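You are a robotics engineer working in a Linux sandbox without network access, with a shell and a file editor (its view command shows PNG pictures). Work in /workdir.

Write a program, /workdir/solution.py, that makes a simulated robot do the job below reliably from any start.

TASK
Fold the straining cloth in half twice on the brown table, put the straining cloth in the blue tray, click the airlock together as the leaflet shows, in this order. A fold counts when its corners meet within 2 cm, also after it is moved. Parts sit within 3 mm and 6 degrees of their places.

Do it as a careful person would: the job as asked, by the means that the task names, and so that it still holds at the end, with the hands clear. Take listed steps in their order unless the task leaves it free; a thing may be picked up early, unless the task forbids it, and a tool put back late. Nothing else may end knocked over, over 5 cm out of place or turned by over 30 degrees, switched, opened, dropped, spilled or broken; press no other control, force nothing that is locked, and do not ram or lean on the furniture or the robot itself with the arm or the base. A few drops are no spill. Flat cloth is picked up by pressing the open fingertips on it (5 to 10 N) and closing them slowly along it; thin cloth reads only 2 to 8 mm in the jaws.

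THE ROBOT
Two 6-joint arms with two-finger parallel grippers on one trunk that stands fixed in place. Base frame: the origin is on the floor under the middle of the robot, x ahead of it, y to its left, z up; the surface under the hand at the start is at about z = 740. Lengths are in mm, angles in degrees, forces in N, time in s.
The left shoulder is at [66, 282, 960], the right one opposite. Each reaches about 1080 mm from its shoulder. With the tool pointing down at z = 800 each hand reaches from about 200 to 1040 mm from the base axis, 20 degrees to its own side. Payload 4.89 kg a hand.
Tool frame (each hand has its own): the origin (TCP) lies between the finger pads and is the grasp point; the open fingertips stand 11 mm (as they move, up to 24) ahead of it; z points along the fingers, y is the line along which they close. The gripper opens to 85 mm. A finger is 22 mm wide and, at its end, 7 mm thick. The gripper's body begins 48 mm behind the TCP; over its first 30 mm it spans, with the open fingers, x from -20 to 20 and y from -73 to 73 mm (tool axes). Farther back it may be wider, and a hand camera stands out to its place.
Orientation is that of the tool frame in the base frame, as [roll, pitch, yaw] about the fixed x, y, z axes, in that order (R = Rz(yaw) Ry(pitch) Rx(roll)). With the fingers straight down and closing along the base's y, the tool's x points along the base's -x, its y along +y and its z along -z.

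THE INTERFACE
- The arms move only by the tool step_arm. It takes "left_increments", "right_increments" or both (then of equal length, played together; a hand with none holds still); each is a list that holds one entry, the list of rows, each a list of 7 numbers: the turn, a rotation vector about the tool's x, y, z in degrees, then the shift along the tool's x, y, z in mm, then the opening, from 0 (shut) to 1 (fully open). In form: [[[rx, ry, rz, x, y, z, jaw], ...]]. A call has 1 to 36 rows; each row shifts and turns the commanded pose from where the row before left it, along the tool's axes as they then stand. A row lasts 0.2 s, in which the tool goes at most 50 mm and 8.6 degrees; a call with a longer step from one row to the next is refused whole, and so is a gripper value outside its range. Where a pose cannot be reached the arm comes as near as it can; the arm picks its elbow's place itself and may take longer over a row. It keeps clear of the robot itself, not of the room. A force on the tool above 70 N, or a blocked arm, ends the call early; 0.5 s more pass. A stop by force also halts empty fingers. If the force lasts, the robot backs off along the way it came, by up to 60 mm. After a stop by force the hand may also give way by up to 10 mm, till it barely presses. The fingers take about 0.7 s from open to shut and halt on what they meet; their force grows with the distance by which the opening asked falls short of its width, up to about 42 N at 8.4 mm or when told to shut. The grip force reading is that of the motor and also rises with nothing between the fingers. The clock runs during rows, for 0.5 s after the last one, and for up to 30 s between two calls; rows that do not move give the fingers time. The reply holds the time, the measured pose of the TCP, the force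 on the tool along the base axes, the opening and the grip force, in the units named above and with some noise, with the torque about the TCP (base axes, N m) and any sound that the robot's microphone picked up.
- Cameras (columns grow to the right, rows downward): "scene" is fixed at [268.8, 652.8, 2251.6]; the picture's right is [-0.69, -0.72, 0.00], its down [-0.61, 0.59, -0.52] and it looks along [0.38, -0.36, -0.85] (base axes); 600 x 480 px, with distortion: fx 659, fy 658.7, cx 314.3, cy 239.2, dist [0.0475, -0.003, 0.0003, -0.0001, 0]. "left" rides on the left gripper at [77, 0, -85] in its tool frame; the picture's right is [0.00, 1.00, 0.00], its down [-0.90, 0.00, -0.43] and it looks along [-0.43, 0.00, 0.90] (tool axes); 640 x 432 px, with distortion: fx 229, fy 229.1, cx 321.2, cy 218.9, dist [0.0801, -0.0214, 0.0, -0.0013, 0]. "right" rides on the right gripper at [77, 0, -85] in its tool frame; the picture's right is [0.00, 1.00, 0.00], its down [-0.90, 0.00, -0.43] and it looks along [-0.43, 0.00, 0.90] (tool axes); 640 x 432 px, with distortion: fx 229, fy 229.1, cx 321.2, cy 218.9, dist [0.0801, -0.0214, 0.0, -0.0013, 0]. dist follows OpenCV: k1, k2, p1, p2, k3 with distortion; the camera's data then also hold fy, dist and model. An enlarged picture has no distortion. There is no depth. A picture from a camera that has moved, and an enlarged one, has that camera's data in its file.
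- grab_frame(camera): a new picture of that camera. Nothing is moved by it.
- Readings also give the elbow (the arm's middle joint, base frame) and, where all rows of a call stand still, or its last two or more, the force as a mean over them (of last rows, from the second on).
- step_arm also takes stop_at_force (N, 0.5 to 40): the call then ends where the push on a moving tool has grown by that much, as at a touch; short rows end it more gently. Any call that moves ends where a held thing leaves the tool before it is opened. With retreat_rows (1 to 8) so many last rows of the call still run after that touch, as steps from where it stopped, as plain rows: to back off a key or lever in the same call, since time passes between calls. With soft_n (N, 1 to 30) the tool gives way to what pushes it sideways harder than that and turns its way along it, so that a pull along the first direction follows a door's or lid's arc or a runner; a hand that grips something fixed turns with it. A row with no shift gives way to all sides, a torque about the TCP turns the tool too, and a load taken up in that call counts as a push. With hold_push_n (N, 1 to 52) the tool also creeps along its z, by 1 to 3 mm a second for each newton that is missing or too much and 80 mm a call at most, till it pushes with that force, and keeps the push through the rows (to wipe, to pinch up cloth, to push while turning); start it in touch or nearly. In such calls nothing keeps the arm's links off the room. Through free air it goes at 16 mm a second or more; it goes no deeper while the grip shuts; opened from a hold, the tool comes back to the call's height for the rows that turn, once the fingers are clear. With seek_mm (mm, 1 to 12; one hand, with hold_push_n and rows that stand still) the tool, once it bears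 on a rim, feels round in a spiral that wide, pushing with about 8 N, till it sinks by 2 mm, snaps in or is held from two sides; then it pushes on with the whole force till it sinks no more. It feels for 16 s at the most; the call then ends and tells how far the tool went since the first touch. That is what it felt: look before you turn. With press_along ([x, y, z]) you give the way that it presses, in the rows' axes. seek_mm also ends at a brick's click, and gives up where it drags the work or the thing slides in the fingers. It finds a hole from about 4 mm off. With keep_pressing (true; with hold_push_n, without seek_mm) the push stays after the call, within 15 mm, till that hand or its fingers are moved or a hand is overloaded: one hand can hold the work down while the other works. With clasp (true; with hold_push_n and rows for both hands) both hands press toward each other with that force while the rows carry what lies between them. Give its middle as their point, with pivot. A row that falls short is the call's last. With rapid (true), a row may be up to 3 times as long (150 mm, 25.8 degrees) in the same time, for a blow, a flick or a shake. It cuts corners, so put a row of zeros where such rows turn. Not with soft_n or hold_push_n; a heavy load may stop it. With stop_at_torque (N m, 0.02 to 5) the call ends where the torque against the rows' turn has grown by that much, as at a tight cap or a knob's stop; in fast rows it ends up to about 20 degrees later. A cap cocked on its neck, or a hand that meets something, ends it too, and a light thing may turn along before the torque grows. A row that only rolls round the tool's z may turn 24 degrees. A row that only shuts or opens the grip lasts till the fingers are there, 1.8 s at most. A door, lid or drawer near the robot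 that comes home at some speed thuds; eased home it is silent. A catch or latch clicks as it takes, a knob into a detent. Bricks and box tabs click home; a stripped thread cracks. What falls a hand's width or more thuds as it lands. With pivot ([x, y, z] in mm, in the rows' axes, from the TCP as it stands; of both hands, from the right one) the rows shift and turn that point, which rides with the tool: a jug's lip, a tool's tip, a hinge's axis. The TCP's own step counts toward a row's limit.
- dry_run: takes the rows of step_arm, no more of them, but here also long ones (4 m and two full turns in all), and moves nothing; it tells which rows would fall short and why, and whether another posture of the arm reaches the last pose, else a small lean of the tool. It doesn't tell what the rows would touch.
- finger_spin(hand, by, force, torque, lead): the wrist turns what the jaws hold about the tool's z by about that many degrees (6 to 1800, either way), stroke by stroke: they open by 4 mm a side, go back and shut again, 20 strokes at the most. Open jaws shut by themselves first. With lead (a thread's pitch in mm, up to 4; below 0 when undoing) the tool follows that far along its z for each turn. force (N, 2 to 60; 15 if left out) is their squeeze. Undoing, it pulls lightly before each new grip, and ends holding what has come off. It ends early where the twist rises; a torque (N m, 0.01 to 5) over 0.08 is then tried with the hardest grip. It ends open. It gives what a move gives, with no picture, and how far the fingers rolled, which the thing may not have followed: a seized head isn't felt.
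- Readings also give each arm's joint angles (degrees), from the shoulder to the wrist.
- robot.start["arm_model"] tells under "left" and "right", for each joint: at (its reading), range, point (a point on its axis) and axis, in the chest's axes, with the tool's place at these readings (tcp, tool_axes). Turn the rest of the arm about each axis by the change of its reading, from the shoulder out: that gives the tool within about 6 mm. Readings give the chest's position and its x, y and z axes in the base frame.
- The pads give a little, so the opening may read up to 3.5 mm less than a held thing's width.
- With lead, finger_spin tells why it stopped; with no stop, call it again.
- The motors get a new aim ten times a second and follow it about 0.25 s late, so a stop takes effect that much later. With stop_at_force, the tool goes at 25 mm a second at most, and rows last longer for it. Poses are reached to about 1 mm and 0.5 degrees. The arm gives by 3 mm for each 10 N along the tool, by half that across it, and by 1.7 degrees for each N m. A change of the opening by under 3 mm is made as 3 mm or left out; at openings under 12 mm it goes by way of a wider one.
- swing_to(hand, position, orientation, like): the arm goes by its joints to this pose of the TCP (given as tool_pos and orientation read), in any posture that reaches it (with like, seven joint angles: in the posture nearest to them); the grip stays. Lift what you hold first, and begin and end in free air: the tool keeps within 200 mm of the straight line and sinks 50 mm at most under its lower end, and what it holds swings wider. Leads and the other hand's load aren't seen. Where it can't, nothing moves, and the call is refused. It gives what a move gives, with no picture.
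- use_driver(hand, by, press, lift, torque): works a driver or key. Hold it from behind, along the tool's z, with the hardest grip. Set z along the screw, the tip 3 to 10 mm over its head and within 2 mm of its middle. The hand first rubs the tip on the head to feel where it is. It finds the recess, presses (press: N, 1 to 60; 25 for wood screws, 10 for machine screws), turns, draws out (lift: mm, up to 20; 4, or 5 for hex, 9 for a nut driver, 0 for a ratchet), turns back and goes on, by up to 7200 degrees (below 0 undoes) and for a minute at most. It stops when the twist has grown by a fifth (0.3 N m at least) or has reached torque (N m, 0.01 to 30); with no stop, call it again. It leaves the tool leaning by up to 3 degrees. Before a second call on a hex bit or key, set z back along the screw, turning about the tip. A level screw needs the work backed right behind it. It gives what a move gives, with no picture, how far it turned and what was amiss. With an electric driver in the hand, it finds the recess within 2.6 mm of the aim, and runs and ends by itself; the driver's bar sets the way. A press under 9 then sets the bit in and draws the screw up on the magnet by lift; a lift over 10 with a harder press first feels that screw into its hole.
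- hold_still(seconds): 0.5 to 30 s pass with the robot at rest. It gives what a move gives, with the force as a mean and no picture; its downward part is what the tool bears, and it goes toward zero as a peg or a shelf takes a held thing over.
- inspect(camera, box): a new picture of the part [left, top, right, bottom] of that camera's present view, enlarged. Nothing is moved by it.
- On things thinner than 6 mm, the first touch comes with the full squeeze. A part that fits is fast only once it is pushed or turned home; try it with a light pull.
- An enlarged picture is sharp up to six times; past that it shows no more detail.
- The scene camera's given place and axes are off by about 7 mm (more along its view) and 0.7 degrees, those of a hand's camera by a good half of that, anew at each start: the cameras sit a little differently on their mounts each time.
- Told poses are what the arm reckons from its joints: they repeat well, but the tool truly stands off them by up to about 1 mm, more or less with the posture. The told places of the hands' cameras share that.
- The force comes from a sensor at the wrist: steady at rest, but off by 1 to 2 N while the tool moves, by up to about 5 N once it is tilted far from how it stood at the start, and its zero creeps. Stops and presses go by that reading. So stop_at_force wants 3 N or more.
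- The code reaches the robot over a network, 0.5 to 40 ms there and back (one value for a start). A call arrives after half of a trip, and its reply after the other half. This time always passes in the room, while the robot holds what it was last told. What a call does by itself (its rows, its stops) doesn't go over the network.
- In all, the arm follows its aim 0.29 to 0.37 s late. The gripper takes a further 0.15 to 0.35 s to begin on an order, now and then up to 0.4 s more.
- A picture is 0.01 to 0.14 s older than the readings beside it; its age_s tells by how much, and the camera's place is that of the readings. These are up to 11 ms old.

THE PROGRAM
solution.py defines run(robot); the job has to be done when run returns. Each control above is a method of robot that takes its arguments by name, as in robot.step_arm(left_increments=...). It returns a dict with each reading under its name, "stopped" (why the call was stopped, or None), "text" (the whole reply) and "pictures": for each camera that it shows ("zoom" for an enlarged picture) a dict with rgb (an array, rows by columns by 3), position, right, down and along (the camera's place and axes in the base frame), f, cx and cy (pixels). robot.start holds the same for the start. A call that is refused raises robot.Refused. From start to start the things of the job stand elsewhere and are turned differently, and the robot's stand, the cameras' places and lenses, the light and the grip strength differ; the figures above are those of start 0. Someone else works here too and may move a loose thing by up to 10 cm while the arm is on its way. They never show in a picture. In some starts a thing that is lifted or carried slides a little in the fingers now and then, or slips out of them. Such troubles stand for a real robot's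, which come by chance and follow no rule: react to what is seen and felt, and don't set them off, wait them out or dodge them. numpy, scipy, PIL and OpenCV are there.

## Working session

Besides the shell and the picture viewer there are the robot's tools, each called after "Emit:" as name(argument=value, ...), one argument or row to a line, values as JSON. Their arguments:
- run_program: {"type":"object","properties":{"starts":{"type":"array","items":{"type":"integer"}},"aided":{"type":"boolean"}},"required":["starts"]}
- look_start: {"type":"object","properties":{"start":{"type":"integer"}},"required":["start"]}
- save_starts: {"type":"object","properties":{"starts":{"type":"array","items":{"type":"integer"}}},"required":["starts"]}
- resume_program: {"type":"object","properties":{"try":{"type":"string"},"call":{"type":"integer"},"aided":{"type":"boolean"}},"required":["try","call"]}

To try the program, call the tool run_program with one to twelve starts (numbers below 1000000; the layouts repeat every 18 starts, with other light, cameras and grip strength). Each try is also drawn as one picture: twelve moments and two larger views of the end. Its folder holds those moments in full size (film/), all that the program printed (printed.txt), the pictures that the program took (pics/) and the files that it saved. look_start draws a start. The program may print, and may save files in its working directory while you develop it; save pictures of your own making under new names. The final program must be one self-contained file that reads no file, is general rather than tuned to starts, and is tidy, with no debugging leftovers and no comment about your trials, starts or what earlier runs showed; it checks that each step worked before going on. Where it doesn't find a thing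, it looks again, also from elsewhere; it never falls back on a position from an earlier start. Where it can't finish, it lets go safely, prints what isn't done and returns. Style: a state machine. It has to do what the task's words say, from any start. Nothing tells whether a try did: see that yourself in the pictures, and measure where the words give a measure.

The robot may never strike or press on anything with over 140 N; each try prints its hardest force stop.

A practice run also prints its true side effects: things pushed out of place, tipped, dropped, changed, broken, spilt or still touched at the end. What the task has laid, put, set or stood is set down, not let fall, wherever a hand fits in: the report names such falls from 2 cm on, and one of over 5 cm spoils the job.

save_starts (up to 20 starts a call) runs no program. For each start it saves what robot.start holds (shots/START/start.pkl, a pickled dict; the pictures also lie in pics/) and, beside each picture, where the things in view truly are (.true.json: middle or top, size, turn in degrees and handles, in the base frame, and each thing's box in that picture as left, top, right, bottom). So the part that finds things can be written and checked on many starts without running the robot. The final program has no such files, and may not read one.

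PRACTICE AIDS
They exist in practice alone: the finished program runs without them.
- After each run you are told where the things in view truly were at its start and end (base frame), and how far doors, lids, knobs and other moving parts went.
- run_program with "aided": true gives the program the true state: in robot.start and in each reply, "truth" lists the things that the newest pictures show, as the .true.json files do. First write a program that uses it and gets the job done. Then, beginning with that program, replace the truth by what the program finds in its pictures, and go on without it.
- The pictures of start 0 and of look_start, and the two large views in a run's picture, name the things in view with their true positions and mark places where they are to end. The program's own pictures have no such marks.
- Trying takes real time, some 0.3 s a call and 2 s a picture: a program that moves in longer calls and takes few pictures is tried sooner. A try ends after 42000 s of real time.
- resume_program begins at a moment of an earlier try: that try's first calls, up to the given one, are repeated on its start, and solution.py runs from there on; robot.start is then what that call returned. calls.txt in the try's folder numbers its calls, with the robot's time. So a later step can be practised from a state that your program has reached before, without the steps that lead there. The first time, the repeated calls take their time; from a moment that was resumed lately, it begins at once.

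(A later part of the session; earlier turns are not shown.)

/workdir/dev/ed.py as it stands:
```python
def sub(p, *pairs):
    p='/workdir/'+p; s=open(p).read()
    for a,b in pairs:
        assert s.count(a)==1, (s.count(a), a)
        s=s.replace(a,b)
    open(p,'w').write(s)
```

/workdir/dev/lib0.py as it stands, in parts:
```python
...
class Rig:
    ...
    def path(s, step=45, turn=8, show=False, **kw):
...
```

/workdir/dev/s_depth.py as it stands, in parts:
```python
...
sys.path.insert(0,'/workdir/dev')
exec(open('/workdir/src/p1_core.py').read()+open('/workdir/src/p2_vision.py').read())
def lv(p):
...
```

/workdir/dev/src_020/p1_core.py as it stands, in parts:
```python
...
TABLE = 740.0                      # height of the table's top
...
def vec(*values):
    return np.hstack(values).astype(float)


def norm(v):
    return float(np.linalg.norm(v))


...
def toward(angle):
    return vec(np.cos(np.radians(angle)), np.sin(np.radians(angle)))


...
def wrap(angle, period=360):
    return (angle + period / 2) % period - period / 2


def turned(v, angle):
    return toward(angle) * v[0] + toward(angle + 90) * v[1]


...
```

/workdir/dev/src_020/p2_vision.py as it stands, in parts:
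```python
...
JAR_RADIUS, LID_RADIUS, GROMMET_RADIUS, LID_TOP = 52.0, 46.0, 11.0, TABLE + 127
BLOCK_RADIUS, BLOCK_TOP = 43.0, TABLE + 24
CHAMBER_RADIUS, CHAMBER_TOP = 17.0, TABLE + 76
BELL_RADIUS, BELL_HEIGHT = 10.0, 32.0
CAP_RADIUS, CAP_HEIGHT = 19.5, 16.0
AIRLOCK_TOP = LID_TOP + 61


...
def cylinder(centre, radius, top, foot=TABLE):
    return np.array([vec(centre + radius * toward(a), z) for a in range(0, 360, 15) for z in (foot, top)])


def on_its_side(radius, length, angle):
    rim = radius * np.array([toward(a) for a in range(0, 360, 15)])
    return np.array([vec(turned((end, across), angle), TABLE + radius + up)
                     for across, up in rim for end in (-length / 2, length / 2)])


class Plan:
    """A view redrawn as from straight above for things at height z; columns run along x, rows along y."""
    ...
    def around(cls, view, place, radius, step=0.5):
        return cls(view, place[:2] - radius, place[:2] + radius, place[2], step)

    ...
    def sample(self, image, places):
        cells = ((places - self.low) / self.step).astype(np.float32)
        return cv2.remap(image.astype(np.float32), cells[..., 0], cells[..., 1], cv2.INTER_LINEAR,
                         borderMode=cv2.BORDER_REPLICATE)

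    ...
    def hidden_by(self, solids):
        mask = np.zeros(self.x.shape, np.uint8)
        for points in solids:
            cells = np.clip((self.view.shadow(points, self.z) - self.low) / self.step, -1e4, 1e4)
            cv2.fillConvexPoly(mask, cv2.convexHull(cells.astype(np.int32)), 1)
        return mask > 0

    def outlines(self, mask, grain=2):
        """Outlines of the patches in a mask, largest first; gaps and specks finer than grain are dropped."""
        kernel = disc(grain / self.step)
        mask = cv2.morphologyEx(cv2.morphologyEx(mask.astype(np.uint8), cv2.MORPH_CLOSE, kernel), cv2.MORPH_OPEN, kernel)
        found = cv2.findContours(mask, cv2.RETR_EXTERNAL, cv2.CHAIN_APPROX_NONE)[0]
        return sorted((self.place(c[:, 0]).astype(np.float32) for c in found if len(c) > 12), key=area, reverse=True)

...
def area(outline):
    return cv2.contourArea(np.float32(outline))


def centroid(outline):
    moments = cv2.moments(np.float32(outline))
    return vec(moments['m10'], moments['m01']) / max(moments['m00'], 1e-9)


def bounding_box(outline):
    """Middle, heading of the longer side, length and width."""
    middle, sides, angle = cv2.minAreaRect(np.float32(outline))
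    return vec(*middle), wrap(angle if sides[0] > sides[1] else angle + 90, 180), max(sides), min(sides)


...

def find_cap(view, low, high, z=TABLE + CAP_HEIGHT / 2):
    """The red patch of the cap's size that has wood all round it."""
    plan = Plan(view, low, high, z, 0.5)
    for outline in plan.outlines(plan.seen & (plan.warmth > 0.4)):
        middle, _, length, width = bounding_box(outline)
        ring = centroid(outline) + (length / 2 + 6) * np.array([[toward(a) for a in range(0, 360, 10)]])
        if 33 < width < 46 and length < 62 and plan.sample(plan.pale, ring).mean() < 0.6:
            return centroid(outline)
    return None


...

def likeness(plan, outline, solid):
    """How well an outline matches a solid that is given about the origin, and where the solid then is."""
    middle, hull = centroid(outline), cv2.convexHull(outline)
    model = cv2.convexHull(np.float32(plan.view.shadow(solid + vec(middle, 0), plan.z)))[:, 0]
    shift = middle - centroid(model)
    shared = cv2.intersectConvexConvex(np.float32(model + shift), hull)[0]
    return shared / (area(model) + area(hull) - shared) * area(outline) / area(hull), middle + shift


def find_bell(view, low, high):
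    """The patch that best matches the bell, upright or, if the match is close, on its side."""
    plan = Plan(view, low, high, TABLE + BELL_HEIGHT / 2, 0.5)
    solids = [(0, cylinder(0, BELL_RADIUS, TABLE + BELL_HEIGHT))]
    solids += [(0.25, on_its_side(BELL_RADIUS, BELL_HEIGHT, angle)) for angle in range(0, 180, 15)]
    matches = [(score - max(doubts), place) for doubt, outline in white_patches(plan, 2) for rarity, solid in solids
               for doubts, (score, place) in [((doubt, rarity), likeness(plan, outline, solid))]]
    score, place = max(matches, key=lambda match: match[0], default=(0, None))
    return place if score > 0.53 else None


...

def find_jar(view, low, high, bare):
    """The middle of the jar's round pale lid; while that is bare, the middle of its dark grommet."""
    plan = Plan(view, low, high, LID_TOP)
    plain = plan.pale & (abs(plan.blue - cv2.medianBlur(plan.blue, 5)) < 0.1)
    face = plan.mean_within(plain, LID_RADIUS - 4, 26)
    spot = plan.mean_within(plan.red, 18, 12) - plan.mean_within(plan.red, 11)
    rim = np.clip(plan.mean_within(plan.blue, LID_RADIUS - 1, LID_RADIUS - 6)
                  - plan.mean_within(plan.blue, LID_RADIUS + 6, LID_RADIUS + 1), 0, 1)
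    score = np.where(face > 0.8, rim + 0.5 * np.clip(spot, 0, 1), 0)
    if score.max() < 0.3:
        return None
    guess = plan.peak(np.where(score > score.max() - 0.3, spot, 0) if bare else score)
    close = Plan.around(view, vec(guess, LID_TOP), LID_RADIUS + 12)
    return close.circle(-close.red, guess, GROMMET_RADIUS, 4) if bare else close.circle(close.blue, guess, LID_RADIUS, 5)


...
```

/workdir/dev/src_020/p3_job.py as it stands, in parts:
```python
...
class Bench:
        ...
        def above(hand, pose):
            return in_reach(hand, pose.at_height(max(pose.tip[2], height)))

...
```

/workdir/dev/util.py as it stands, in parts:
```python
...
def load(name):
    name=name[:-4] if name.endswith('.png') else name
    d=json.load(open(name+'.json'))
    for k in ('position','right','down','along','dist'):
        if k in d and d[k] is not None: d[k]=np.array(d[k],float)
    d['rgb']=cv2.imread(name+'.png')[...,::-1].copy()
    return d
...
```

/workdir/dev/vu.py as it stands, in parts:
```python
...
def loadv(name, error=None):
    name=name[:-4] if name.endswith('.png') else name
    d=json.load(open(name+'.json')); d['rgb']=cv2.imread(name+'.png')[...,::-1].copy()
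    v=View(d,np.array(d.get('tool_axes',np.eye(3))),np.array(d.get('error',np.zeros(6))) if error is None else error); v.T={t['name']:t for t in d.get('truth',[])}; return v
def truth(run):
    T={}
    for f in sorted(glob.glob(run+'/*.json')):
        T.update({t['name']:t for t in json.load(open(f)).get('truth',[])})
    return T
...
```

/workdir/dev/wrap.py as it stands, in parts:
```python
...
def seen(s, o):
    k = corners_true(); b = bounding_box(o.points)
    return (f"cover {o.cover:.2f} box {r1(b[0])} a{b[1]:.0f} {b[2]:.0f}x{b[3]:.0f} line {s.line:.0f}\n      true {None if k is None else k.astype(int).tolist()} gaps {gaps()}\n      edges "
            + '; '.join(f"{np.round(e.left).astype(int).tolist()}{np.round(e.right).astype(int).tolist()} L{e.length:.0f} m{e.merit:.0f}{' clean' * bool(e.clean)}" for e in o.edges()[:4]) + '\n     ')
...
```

View /workdir/dev/m.png

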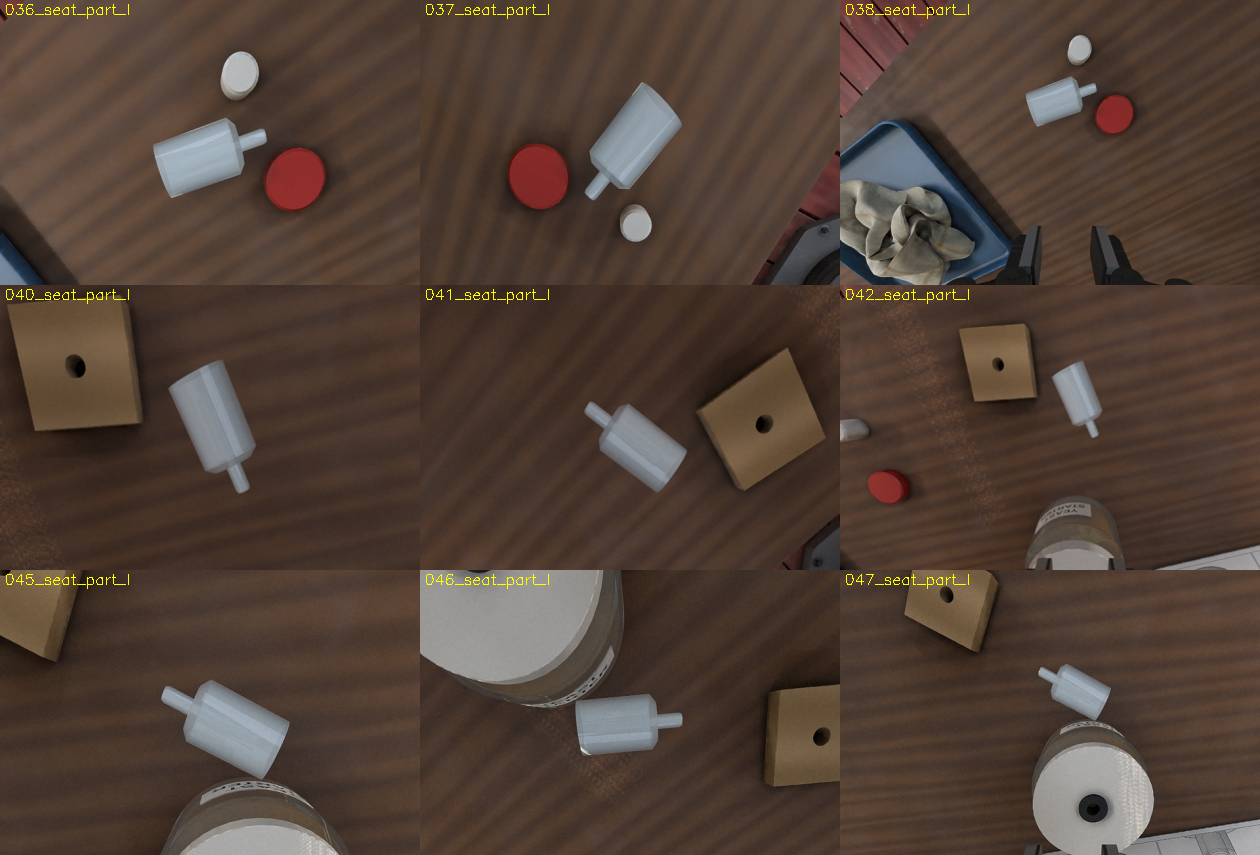

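```bash
cd /workdir && cat dev/ed.py && cat > /tmp/e1.py <<'EOF'
import sys, re; sys.path.insert(0,'/workdir/dev')
from ed import sub
s=open('/workdir/src/p2_vision.py').read()
a=s.index('def find_cap('); b=s.index('def likeness('); c=s.index('def find_bell('); d=s.index('def find_jar(')
s=s[:a]+'''def patches(plan, part, grain, solids):
    """Outlines of small patches of a part's colour, each with a doubt: the red cap has wood round it; the others are
    lighter than their ground, and less sure if only their coolness parts them from something beige."""
    free = plan.seen & ~plan.hidden_by(solids)
    masks = [(0, plan.warmth > 0.4)] if part is CAP else [(0, plan.pale)] + [
        (0.25, plan.pale & (plan.coolness > coolness)) for coolness in (0.35, 0.42, 0.49)]
    for doubt, mask in masks:
        for outline in plan.outlines(mask & free, grain):
            middle = centroid(outline)
            rim, ring = (middle + scale * (outline[None] - middle) for scale in (0.85, 1.6))
            contrast = np.percentile(plan.sample(plan.blue, rim), 60) - np.median(plan.sample(plan.blue, ring))
            if (0.3 < area(outline) / (2 * part.radius * part.length) < 3.5
                    and plan.sample(np.pad(plan.seen[2:-2, 2:-2], 2), outline[None]).all()
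                    and (plan.sample(plan.pale, ring).mean() < 0.6 if part is CAP else contrast > 0.25)):
                yield doubt, outline


'''+s[b:c]+'''def find_part(view, low, high, part, solids=()):
    """The middle of the patch that best matches a part standing on the table or, if the match is close, lying on it."""
    plan = Plan(view, low, high, TABLE + part.length / 2, 0.5)
    shapes = [(0, cylinder(0, part.radius, TABLE + part.length))]
    shapes += [(0.25, on_its_side(part, angle)) for angle in range(0, 180, 15)]
    matches = [(score - max(doubts), place) for doubt, outline in patches(plan, part, max(2, part.stem), solids)
               for rarity, shape in shapes for doubts, (score, place) in [((doubt, rarity), likeness(plan, outline, shape))]]
    score, place = max(matches, key=lambda match: match[0], default=(0, None))
    DBG.append(sorted(matches, key=lambda m: -m[0]))
    return place if score > 0.53 else None


def find_lie(view, low, high, part, solids=()):
    """How a part lies on the table, seen from straight above."""
    plan = Plan(view, low, high, TABLE + min(part.radius, part.length), 0.25)
    for _, outline in patches(plan, part, max(0.75, part.stem), solids):
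        middle, angle, _, _ = bounding_box(outline)
        angle += 90 * (part is CAP)
        lying, place = likeness(plan, outline, on_its_side(part, angle))
        standing, foot = likeness(plan, outline, cylinder(0, part.radius, TABLE + part.length))
        DBG.append([lying, standing])
        if lying > max(0.8, standing):     # the chamfered end is the chamber's foot, and the top of the others
            corners = [((outline - middle) @ toward(angle + turn)).max() for turn in (-45, 45, 135, 225)]
            DBG.append(sum(corners[:2]) - sum(corners[2:]))
            return Lie(part, place, 90, angle + 180 * ((sum(corners[:2]) > sum(corners[2:])) != (part is CHAMBER)))
        if standing > 0.75:
            return Lie(part, foot, 180 * (part is CHAMBER or is_hollow(view, foot, part)))
    return None


def is_hollow(view, place, part):
    """Whether a standing part shows its open end: a bright rim round a dim inside."""
    plan = Plan.around(view, vec(place, TABLE + part.length), part.radius + 5, 0.25)
    rays = np.array([toward(a) for a in range(0, 360, 10)])
    rim, inside = (plan.sample(plan.red, place + rays[:, None] * radii[:, None]) for radii in (
        part.radius - np.arange(0, 3, 0.25), part.radius - np.arange(4, 6, 0.25)))
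    DBG.append(np.percentile(rim.max(1) - inside.mean(1), (25, 50, 75)))
    return np.median(rim.max(1) - inside.mean(1)) > 0.15


'''+s[d:]
s=s.replace('''CHAMBER_RADIUS, CHAMBER_TOP = 17.0, TABLE + 76
BELL_RADIUS, BELL_HEIGHT = 10.0, 32.0
CAP_RADIUS, CAP_HEIGHT = 19.5, 16.0
AIRLOCK_TOP = LID_TOP + 61
''','''
# The airlock's parts. radius, length: of the round body; stem: the radius of a stem under it; bite: how far under its
# top the fingertips hold it; seated: its top once it is home; entry: how far it goes in; pressed_at: the jaws' opening
Part = namedtuple('Part', 'name radius length stem bite seated entry pressed_at')
CHAMBER = Part('chamber', 17, 52, 5, 33, LID_TOP + 52, 17, 20)
BELL = Part('bell', 10, 32, 0, 9, LID_TOP + 55, 29, 0)
CAP = Part('cap', 19.5, 16, 0, 11, LID_TOP + 61, 7, 0)
CHAMBER_TOP = BLOCK_TOP + CHAMBER.length
TIPPING = -125.0                   # with its top toward this heading, the left hand can tip up a fallen part
DBG = []


class Lie(namedtuple('Lie', 'part place tilt pointing', defaults=(0, TIPPING))):
    """How a part lies: upright (tilt 0), on its side with its top toward a heading (90), or upside down (180)."""

    @property
    def foot(self):
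        return BLOCK_TOP if self.part is CHAMBER and not self.tilt else TABLE

    @property
    def top(self):
        return self.foot + (2 * self.part.radius if self.tilt == 90 else self.part.length)
''')
s=s.replace('''def on_its_side(radius, length, angle):
    rim = radius * np.array([toward(a) for a in range(0, 360, 15)])
    return np.array([vec(turned((end, across), angle), TABLE + radius + up)
                     for across, up in rim for end in (-length / 2, length / 2)])''','''def on_its_side(part, angle):
    rim = part.radius * np.array([toward(a) for a in range(0, 360, 15)])
    return np.array([vec(turned((end, across), angle), TABLE + part.radius + up)
                     for across, up in rim for end in (-part.length / 2, part.length / 2)])''')
s=s.replace('CHAMBER_RADIUS','CHAMBER.radius')
open('/workdir/src/p2_vision.py','w').write(s)
EOF
python3 /tmp/e1.py; cat dev/t_bell.py; nproc; ls runs | wc -l; ls runs | cut -c1-3 | uniq -c | tr '\n' ' '
```

```text
def sub(p, *pairs):
    p='/workdir/'+p; s=open(p).read()
    for a,b in pairs:
        assert s.count(a)==1, (s.count(a), a)
        s=s.replace(a,b)
    open(p,'w').write(s)
import sys; sys.path.insert(0,'/workdir/dev')
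from vu import *
from multiprocessing import Pool
OLD={}; exec(open('/workdir/dev/src_019/p1_core.py').read()+open('/workdir/dev/src_019/p2_vision.py').read(), OLD)
def work(f):
    d=json.load(open(f[:-4]+'.json')); low,high=map(np.array,d['region']); size=high-low
    look = size[0]>500 and any(k in f for k in ('survey','hand_over','park')); close = abs(size[0]-100)<1 or abs(size[0]-330)<1
    if not (look or close): return None
    v=loadv(f); t=v.T.get('airlock bell') or truth(os.path.dirname(f)).get('airlock bell')
    c=vec(*t['centre']); 
    return f.split('runs/')[1],size[0],c,t['tilt'],bool((low+15<c[:2]).all() and (c[:2]<high-15).all()),OLD['find_bell'](v,low,high),find_bell(v,low,high)
if __name__=='__main__':
    fs=[f for pat in sys.argv[1:] for f in sorted(glob.glob(f'/workdir/runs/{pat}/[0-9]*.png'))]
    with Pool(2) as P: R=[r for r in P.map(work,fs,8) if r]
    cls=lambda p,c: 'none' if p is None else 'ok' if norm(p-c[:2])<14 else 'FALSE'
    from collections import Counter
    C=Counter((s>500,tilt>60,inv,cls(o,c),cls(n,c)) for f,s,c,tilt,inv,o,n in R)
    for k in sorted(C): print('lookout' if k[0] else 'close','lying' if k[1] else 'upright','in' if k[2] else 'out','old',k[3],'new',k[4],C[k])
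    for f,s,c,tilt,inv,o,n in R:
        if cls(n,c)=='FALSE' or (cls(o,c)=='ok' and (cls(n,c)!='ok' or tilt<60 and norm(o-n)>0.5)): print(f,round(s),c,tilt,None if o is None else o.round(1),None if n is None else n.round(1))
2
121
      1 002       1 003       2 004      12 005      12 007       4 008      12 009       1 010       1 011       1 012      12 013      12 014      12 015      12 016       1 017       1 018      12 019      12 020 
```

```bash
cd /workdir && cat > dev/t_part.py <<'EOF'
import sys; sys.path.insert(0,'/workdir/dev')
import vu
from vu import *
from multiprocessing import Pool
cv2.setNumThreads(1)
OLD={}; exec(open('/workdir/dev/src_020/p1_core.py').read()+open('/workdir/dev/src_020/p2_vision.py').read(), OLD)
PART={'bell':BELL,'cap':CAP,'chamber':CHAMBER}[sys.argv[1]]
FIRST={}
def solids(v,run,m=2):
    if run not in FIRST:
        T={}
        for f in sorted(glob.glob(run+'/*.json'))[:14][::-1]: T.update({t['name']:t for t in json.load(open(f)).get('truth',[])})
        FIRST[run]=T
    j=vec(*(v.T.get('starter jar') or FIRST[run]['starter jar'])['centre'][:2]); b=vec(*FIRST[run]['airlock chamber']['centre'][:2])
    return [cylinder(j,JAR_RADIUS+m,LID_TOP+2),cylinder(j,CAP.radius+m,CAP.seated+2),cylinder(b,BLOCK_RADIUS+m,BLOCK_TOP+2),cylinder(b,17+m,CHAMBER_TOP+2)]
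def work(f):
    d=json.load(open(f[:-4]+'.json')); low,high=map(np.array,d['region']); size=high-low
    look = size[0]>500 and any(k in f for k in ('survey','hand_over','park','take','seat','stand')); close = any(abs(size[0]-k)<1 for k in (100,330,120,320))
    if not (look or close): return None
    v=loadv(f); t=v.T.get('airlock '+PART.name) or truth(os.path.dirname(f)).get('airlock '+PART.name)
    c=vec(*t['centre']); old=None if PART is CHAMBER else OLD['find_'+PART.name](v,low,high)
    new=find_part(v,low,high,PART,solids(v,os.path.dirname(f))); m=DBG.pop() if 'DBG' in globals() else []
    good=max([s for s,p in m if norm(p-c[:2])<14],default=0); bad=max([(s,*p.round()) for s,p in m if norm(p-c[:2])>=14],default=(0,))
    return f.split('runs/')[1],size[0],c,t['tilt'],bool((low+25<c[:2]).all() and (c[:2]<high-25).all() and c[2]<770),old,new,good,bad
if __name__=='__main__':
    fs=[f for pat in sys.argv[2:] for f in sorted(glob.glob(f'/workdir/runs/{pat}/[0-9]*.png'))]
    with Pool(2) as P: R=[r for r in P.map(work,fs,8) if r]
    cls=lambda p,c: 'none' if p is None else 'ok' if norm(p-c[:2])<14 else 'FALSE'
    from collections import Counter
    C=Counter((s>500,round(tilt/90),inv,cls(o,c),cls(n,c)) for f,s,c,tilt,inv,o,n,g,b in R)
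    for k in sorted(C): print('lookout' if k[0] else 'close','tilt',k[1]*90,'in' if k[2] else 'out','old',k[3],'new',k[4],C[k])
    for tl in (0,1,2):
        g=[r[7] for r in R if r[7]>0 and round(r[3]/90)==tl]
        if g: print('good',tl,np.percentile(g,(0,5,50)).round(2))
    print('bad',[(r[0][:16],np.round(r[8],2).tolist()) for r in sorted(R,key=lambda r:-r[8][0])[:5]])
    e=np.array([(norm(r[5]-r[2][:2]),norm(r[6]-r[2][:2])) for r in R if r[1]<130 and r[3]<30 and cls(r[5],r[2])==cls(r[6],r[2])=='ok' and 'survey' not in r[0]])
    if len(e): print('err old/new',np.percentile(e,(50,90,100),axis=0).round(2).T.tolist())
    n=0
    for f,s,c,tilt,inv,o,n_,g,b in R:
        if cls(n_,c)=='FALSE' or (cls(o,c)=='ok' and (cls(n_,c)!='ok' or tilt<60 and norm(o-n_)>1.5)):
            n+=1
            if n<14: print(f,round(s),c,tilt,None if o is None else o.round(1),None if n_ is None else n_.round(1),round(g,2))
EOF
time python3 dev/t_part.py cap '019_*' '020_*'
```

```text
close tilt 0 out old none new none 672
close tilt 0 out old ok new none 2
close tilt 0 in old FALSE new ok 1
close tilt 0 in old none new none 1
close tilt 0 in old none new ok 1
close tilt 0 in old ok new ok 264
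close tilt 180 out old none new none 7
close tilt 180 in old ok new ok 21
lookout tilt 0 out old FALSE new none 44
lookout tilt 0 out old none new none 96
lookout tilt 0 out old ok new none 1
lookout tilt 0 in old ok new ok 234
lookout tilt 180 out old none new none 3
lookout tilt 180 in old ok new ok 1
good 0 [0.44 0.91 0.94]
good 2 [0.84 0.95 0.95]
bad [('020_start333/251', [0.68, 765.0, -64.0]), ('020_start333/091', [0.68, 765.0, -64.0]), ('020_start333/171', [0.68, 765.0, -64.0]), ('020_start333/066', [0.67, 765.0, -64.0]), ('020_start333/111', [0.67, 765.0, -64.0])]
err old/new [[1.12, 1.88, 2.22], [1.09, 1.46, 2.26]]
020_start327/036_seat_part_l.png 120 [769.  -9. 748.] 0 [766.8 -10.6] None 0
020_start327/037_seat_part_l.png 120 [769.  -9. 748.] 0 [766.8 -10.4] None 0
020_start335/044_seat_part_l.png 560 [768. -10. 748.] 0 [768.1  -4.1] None 0
real	2m55.477s
user	4m47.234s
sys	0m35.483s
```

```bash
cd /workdir && time python3 dev/t_part.py bell '019_*' '020_*'
```

```text
close tilt 0 out old none new none 229
close tilt 0 out old ok new ok 2
close tilt 0 in old none new none 1
close tilt 0 in old ok new ok 68
close tilt 90 out old FALSE new FALSE 2
close tilt 90 out old none new none 78
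close tilt 90 out old ok new ok 10
close tilt 90 in old ok new ok 116
close tilt 180 out old none new none 93
close tilt 180 in old none new ok 369
close tilt 180 in old ok new ok 1
lookout tilt 0 out old FALSE new FALSE 1
lookout tilt 0 out old none new none 69
lookout tilt 0 in old none new none 21
lookout tilt 0 in old ok new ok 95
lookout tilt 90 in old none new none 1
lookout tilt 90 in old ok new ok 35
lookout tilt 180 out old FALSE new none 6
lookout tilt 180 out old none new none 78
lookout tilt 180 in old none new ok 23
lookout tilt 180 in old ok new ok 50
good 0 [0.14 0.69 0.91]
good 1 [0.58 0.6  0.66]
good 2 [0.78 0.84 0.91]
bad [('020_start335/043', [0.67, 896.0, 19.0]), ('019_start315/055', [0.63, 1067.0, -374.0]), ('019_start309/085', [0.62, 1098.0, -11.0]), ('019_start309/042', [0.59, 1046.0, -25.0]), ('019_start309/094', [0.57, 1097.0, -10.0])]
err old/new [[1.13, 1.9, 2.13], [1.13, 1.9, 2.13]]
019_start309/085_hand_over_r.png 330 [ 889. -215.  750.] 90 [1098.2  -10.9] [1098.2  -10.9] 0
019_start309/094_hand_over_r.png 330 [ 889. -215.  750.] 90 [1096.6  -10.1] [1096.6  -10.1] 0
020_start335/043_seat_part_l.png 560 [697. -10. 756.] 0 [896.   19.4] [896.   19.4] 0
real	5m0.963s
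user	8m48.396s
sys	0m39.639s
```

```bash
cd /workdir && time python3 dev/t_part.py chamber '020_*'
```

```text
close tilt 0 out old none new FALSE 19
close tilt 0 out old none new none 680
close tilt 90 in old none new ok 9
lookout tilt 0 out old none new FALSE 2
lookout tilt 0 out old none new none 255
lookout tilt 90 out old none new FALSE 1
lookout tilt 90 out old none new none 2
lookout tilt 90 in old none new ok 6
good 1 [0.58 0.58 0.61]
bad [('020_start326/143', [0.64, 941.0, -634.0]), ('020_start326/097', [0.63, 940.0, -634.0]), ('020_start326/192', [0.63, 940.0, -634.0]), ('020_start326/086', [0.63, 941.0, -634.0]), ('020_start326/048', [0.63, 941.0, -634.0])]
020_start326/048_hand_over_r.png 330 [742. 295. 781.] 0 None [ 940.5 -634.1] 0
020_start326/059_hand_over_r.png 330 [742. 295. 781.] 0 None [ 940.1 -634.6] 0
020_start326/067_hand_over_r.png 330 [742. 295. 781.] 0 None [ 940.3 -633.9] 0
020_start326/078_hand_over_r.png 330 [742. 295. 781.] 0 None [ 940.2 -634.1] 0
020_start326/086_hand_over_r.png 330 [742. 295. 781.] 0 None [ 940.9 -634.3] 0
020_start326/097_hand_over_r.png 330 [742. 295. 781.] 0 None [ 940.5 -633.9] 0
020_start326/105_hand_over_r.png 330 [742. 295. 781.] 0 None [ 940.3 -634.6] 0
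020_start326/116_hand_over_r.png 330 [742. 295. 781.] 0 None [ 940.4 -634.4] 0
020_start326/124_hand_over_r.png 330 [742. 295. 781.] 0 None [ 939.7 -634.1] 0
020_start326/135_hand_over_r.png 330 [742. 295. 781.] 0 None [ 940.3 -634.1] 0
020_start326/143_hand_over_r.png 330 [742. 295. 781.] 0 None [ 940.8 -633.7] 0
020_start326/154_hand_over_r.png 330 [742. 295. 781.] 0 None [ 940.4 -634.5] 0
020_start326/162_hand_over_r.png 330 [742. 295. 781.] 0 None [ 939.8 -634. ] 0
real	2m10.125s
user	3m49.635s
sys	0m15.965s
```

```bash
cd /workdir && python3 - <<'EOF'
import sys; sys.path.insert(0,'dev')
from ed import sub
sub('src/p2_vision.py',("shapes = [(0, cylinder(0, part.radius, TABLE + part.length))]","shapes = [(0.25 * (part is CHAMBER), cylinder(0, part.radius, TABLE + part.length))]"))
EOF
cat > dev/t_lie.py <<'EOF'
import sys; sys.path.insert(0,'/workdir/dev')
from vu import *
from multiprocessing import Pool
cv2.setNumThreads(1)
PART={'bell':BELL,'cap':CAP,'chamber':CHAMBER}[sys.argv[1]]
def work(run):
    seen=set(); out=[]
    for f in sorted(glob.glob(run+'/[0-9]*.png')):
        d=json.load(open(f[:-4]+'.json'))
        if 'region' not in d: continue
        low,high=map(np.array,d['region']); size=high-low
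        T={t['name']:t for t in d['truth']}; t=T.get('airlock '+PART.name)
        if not t: continue
        c=vec(*t['centre'])
        if c[2]>770 or not ((low+30<c[:2]).all() and (c[:2]<high-30).all()) or size[0]>130: continue
        dd=c-vec(*d['position']); obl=np.degrees(np.arctan2(norm(dd[:2]),-dd[2]))
        key=(tuple(np.round(vec(*d['position'])/10)),round(t['tilt']/90))
        if obl>32 or key in seen or -dd[2]<150: continue
        S=[cylinder(vec(*T['starter jar']['centre'][:2]),54,LID_TOP+2)] if 'starter jar' in T else []
        seen.add(key); v=loadv(f); DBG.clear(); r=find_lie(v,c[:2]-55,c[:2]+55,PART,S)
        out.append((f.split('runs/')[1][:17],round(obl),round(t['tilt']/90)*90,r and r.tilt,r and (r.place-c[:2]).round(1).tolist(),r and round(wrap(r.pointing)),[np.round(x,2).tolist() for x in DBG]))
    return out
if __name__=='__main__':
    with Pool(2) as P: R=sum(P.map(work,[r for pat in sys.argv[2:] for r in sorted(glob.glob(f'/workdir/runs/{pat}'))],1),[])
    from collections import Counter
    print(Counter((r[2],r[3]) for r in R))
    for tl in (0,180):
        h=[r[6][-1] for r in R if r[2]==tl and r[3] in (0,180) and len(r[6][-1])==3]
        if h: print(tl,'hollow min/med/max',np.percentile(h,(0,50,100),axis=0).round(2).T.tolist())
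        h=[r[6][-2] for r in R if r[2]==tl and r[3] in (0,180) and len(r[6][-1])==3]
        if h: print(tl,'lying/standing',np.percentile(h,(0,50,100),axis=0).round(2).T.tolist())
    n=0
    for r in R:
        if r[2]!=r[3] or r[2]==180 or PART is CHAMBER:
            n+=1
            if n<24: print(*r)
EOF
python3 dev/t_lie.py cap '01[3-9]_*' '020_*'; python3 dev/t_lie.py bell '01[3-9]_*' '020_*'; python3 dev/t_lie.py chamber '020_*'
```

```text
Counter({(0, np.int64(0)): 316, (180, np.int64(180)): 6, (0, None): 2})
0 hollow min/med/max [[-0.02, 0.0, 0.0], [0.0, 0.0, 0.01], [0.0, 0.01, 0.1]]
0 lying/standing [[0.49, 0.54, 0.65], [0.88, 0.97, 0.99]]
180 hollow min/med/max [[0.64, 0.65, 0.66], [0.71, 0.72, 0.74], [0.83, 0.84, 0.85]]
180 lying/standing [[0.52, 0.6, 0.62], [0.95, 0.95, 0.95]]
014_start260/032_ 0 0 None None None []
014_start266/030_ 3 0 None None None []
020_start329/055_ 11 180 180 [0.6, -0.1] -125 [[0.57, 0.95], [0.65, 0.71, 0.84]]
020_start329/056_ 8 180 180 [0.9, -0.2] -125 [[0.62, 0.95], [0.64, 0.73, 0.83]]
020_start329/058_ 8 180 180 [0.9, -0.4] -125 [[0.62, 0.95], [0.66, 0.74, 0.85]]
020_start329/059_ 8 180 180 [0.8, -0.1] -125 [[0.56, 0.95], [0.66, 0.74, 0.84]]
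020_start329/060_ 8 180 180 [0.9, -0.2] -125 [[0.52, 0.95], [0.64, 0.72, 0.83]]
020_start329/075_ 8 180 180 [0.9, -0.2] -125 [[0.62, 0.95], [0.65, 0.71, 0.84]]
Counter({(0, np.int64(0)): 155, (90, 90): 30, (180, np.int64(180)): 14, (90, None): 1, (0, None): 1})
0 hollow min/med/max [[-0.01, 0.0, 0.0], [0.0, 0.0, 0.02], [0.0, 0.03, 0.11]]
0 lying/standing [[0.51, 0.56, 0.8], [0.86, 0.93, 0.97]]
180 hollow min/med/max [[0.68, 1.04, 1.43], [1.01, 1.27, 1.48], [1.35, 1.48, 1.55]]
180 lying/standing [[0.55, 0.61, 0.74], [0.9, 0.93, 0.95]]
016_start298/040_ 0 90 None None None []
016_start300/046_ 0 0 None None None []
020_start324/026_ 23 180 180 [1.2, -0.0] -125 [[0.74, 0.94], [0.69, 1.01, 1.43]]
020_start324/028_ 20 180 180 [0.9, -0.3] -125 [[0.71, 0.95], [0.82, 1.18, 1.51]]
020_start324/030_ 20 180 180 [1.2, -0.3] -125 [[0.71, 0.94], [0.78, 1.18, 1.5]]
020_start324/057_ 23 180 180 [1.1, -0.1] -125 [[0.72, 0.93], [0.68, 1.08, 1.42]]
020_start324/124_ 20 180 180 [1.0, -0.1] -125 [[0.71, 0.94], [0.84, 1.15, 1.54]]
020_start326/045_ 14 180 180 [0.6, 0.6] -125 [[0.64, 0.93], [0.97, 1.19, 1.35]]
020_start326/049_ 10 180 180 [0.3, 0.4] -125 [[0.61, 0.93], [1.08, 1.27, 1.48]]
020_start326/051_ 10 180 180 [0.5, 0.7] -125 [[0.6, 0.93], [1.17, 1.33, 1.44]]
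020_start326/060_ 10 180 180 [0.3, 0.3] -125 [[0.61, 0.93], [1.05, 1.29, 1.49]]
020_start326/068_ 10 180 180 [0.4, 0.6] -125 [[0.61, 0.93], [1.04, 1.3, 1.46]]
020_start326/155_ 10 180 180 [0.6, 0.4] -125 [[0.61, 0.93], [1.06, 1.27, 1.45]]
020_start333/067_ 1 180 180 [-0.4, -0.0] -125 [[0.55, 0.91], [1.37, 1.4, 1.55]]
020_start333/082_ 4 180 180 [1.6, 0.2] -125 [[0.56, 0.9], [1.43, 1.48, 1.55]]
020_start333/202_ 3 180 180 [1.6, 0.3] -125 [[0.56, 0.9], [1.42, 1.46, 1.54]]
Counter({(90, 90): 4})
020_start327/036_ 3 90 90 [-2.3, -8.8] -107 [[0.89, 0.55], -12.4]
020_start327/037_ 0 90 90 [-2.2, -8.5] -107 [[0.89, 0.55], -12.81]
020_start332/040_ 0 90 90 [-8.8, 0.1] -172 [[0.91, 0.56], -11.95]
020_start335/045_ 0 90 90 [5.2, 6.3] 55 [[0.89, 0.56], 9.42]
```

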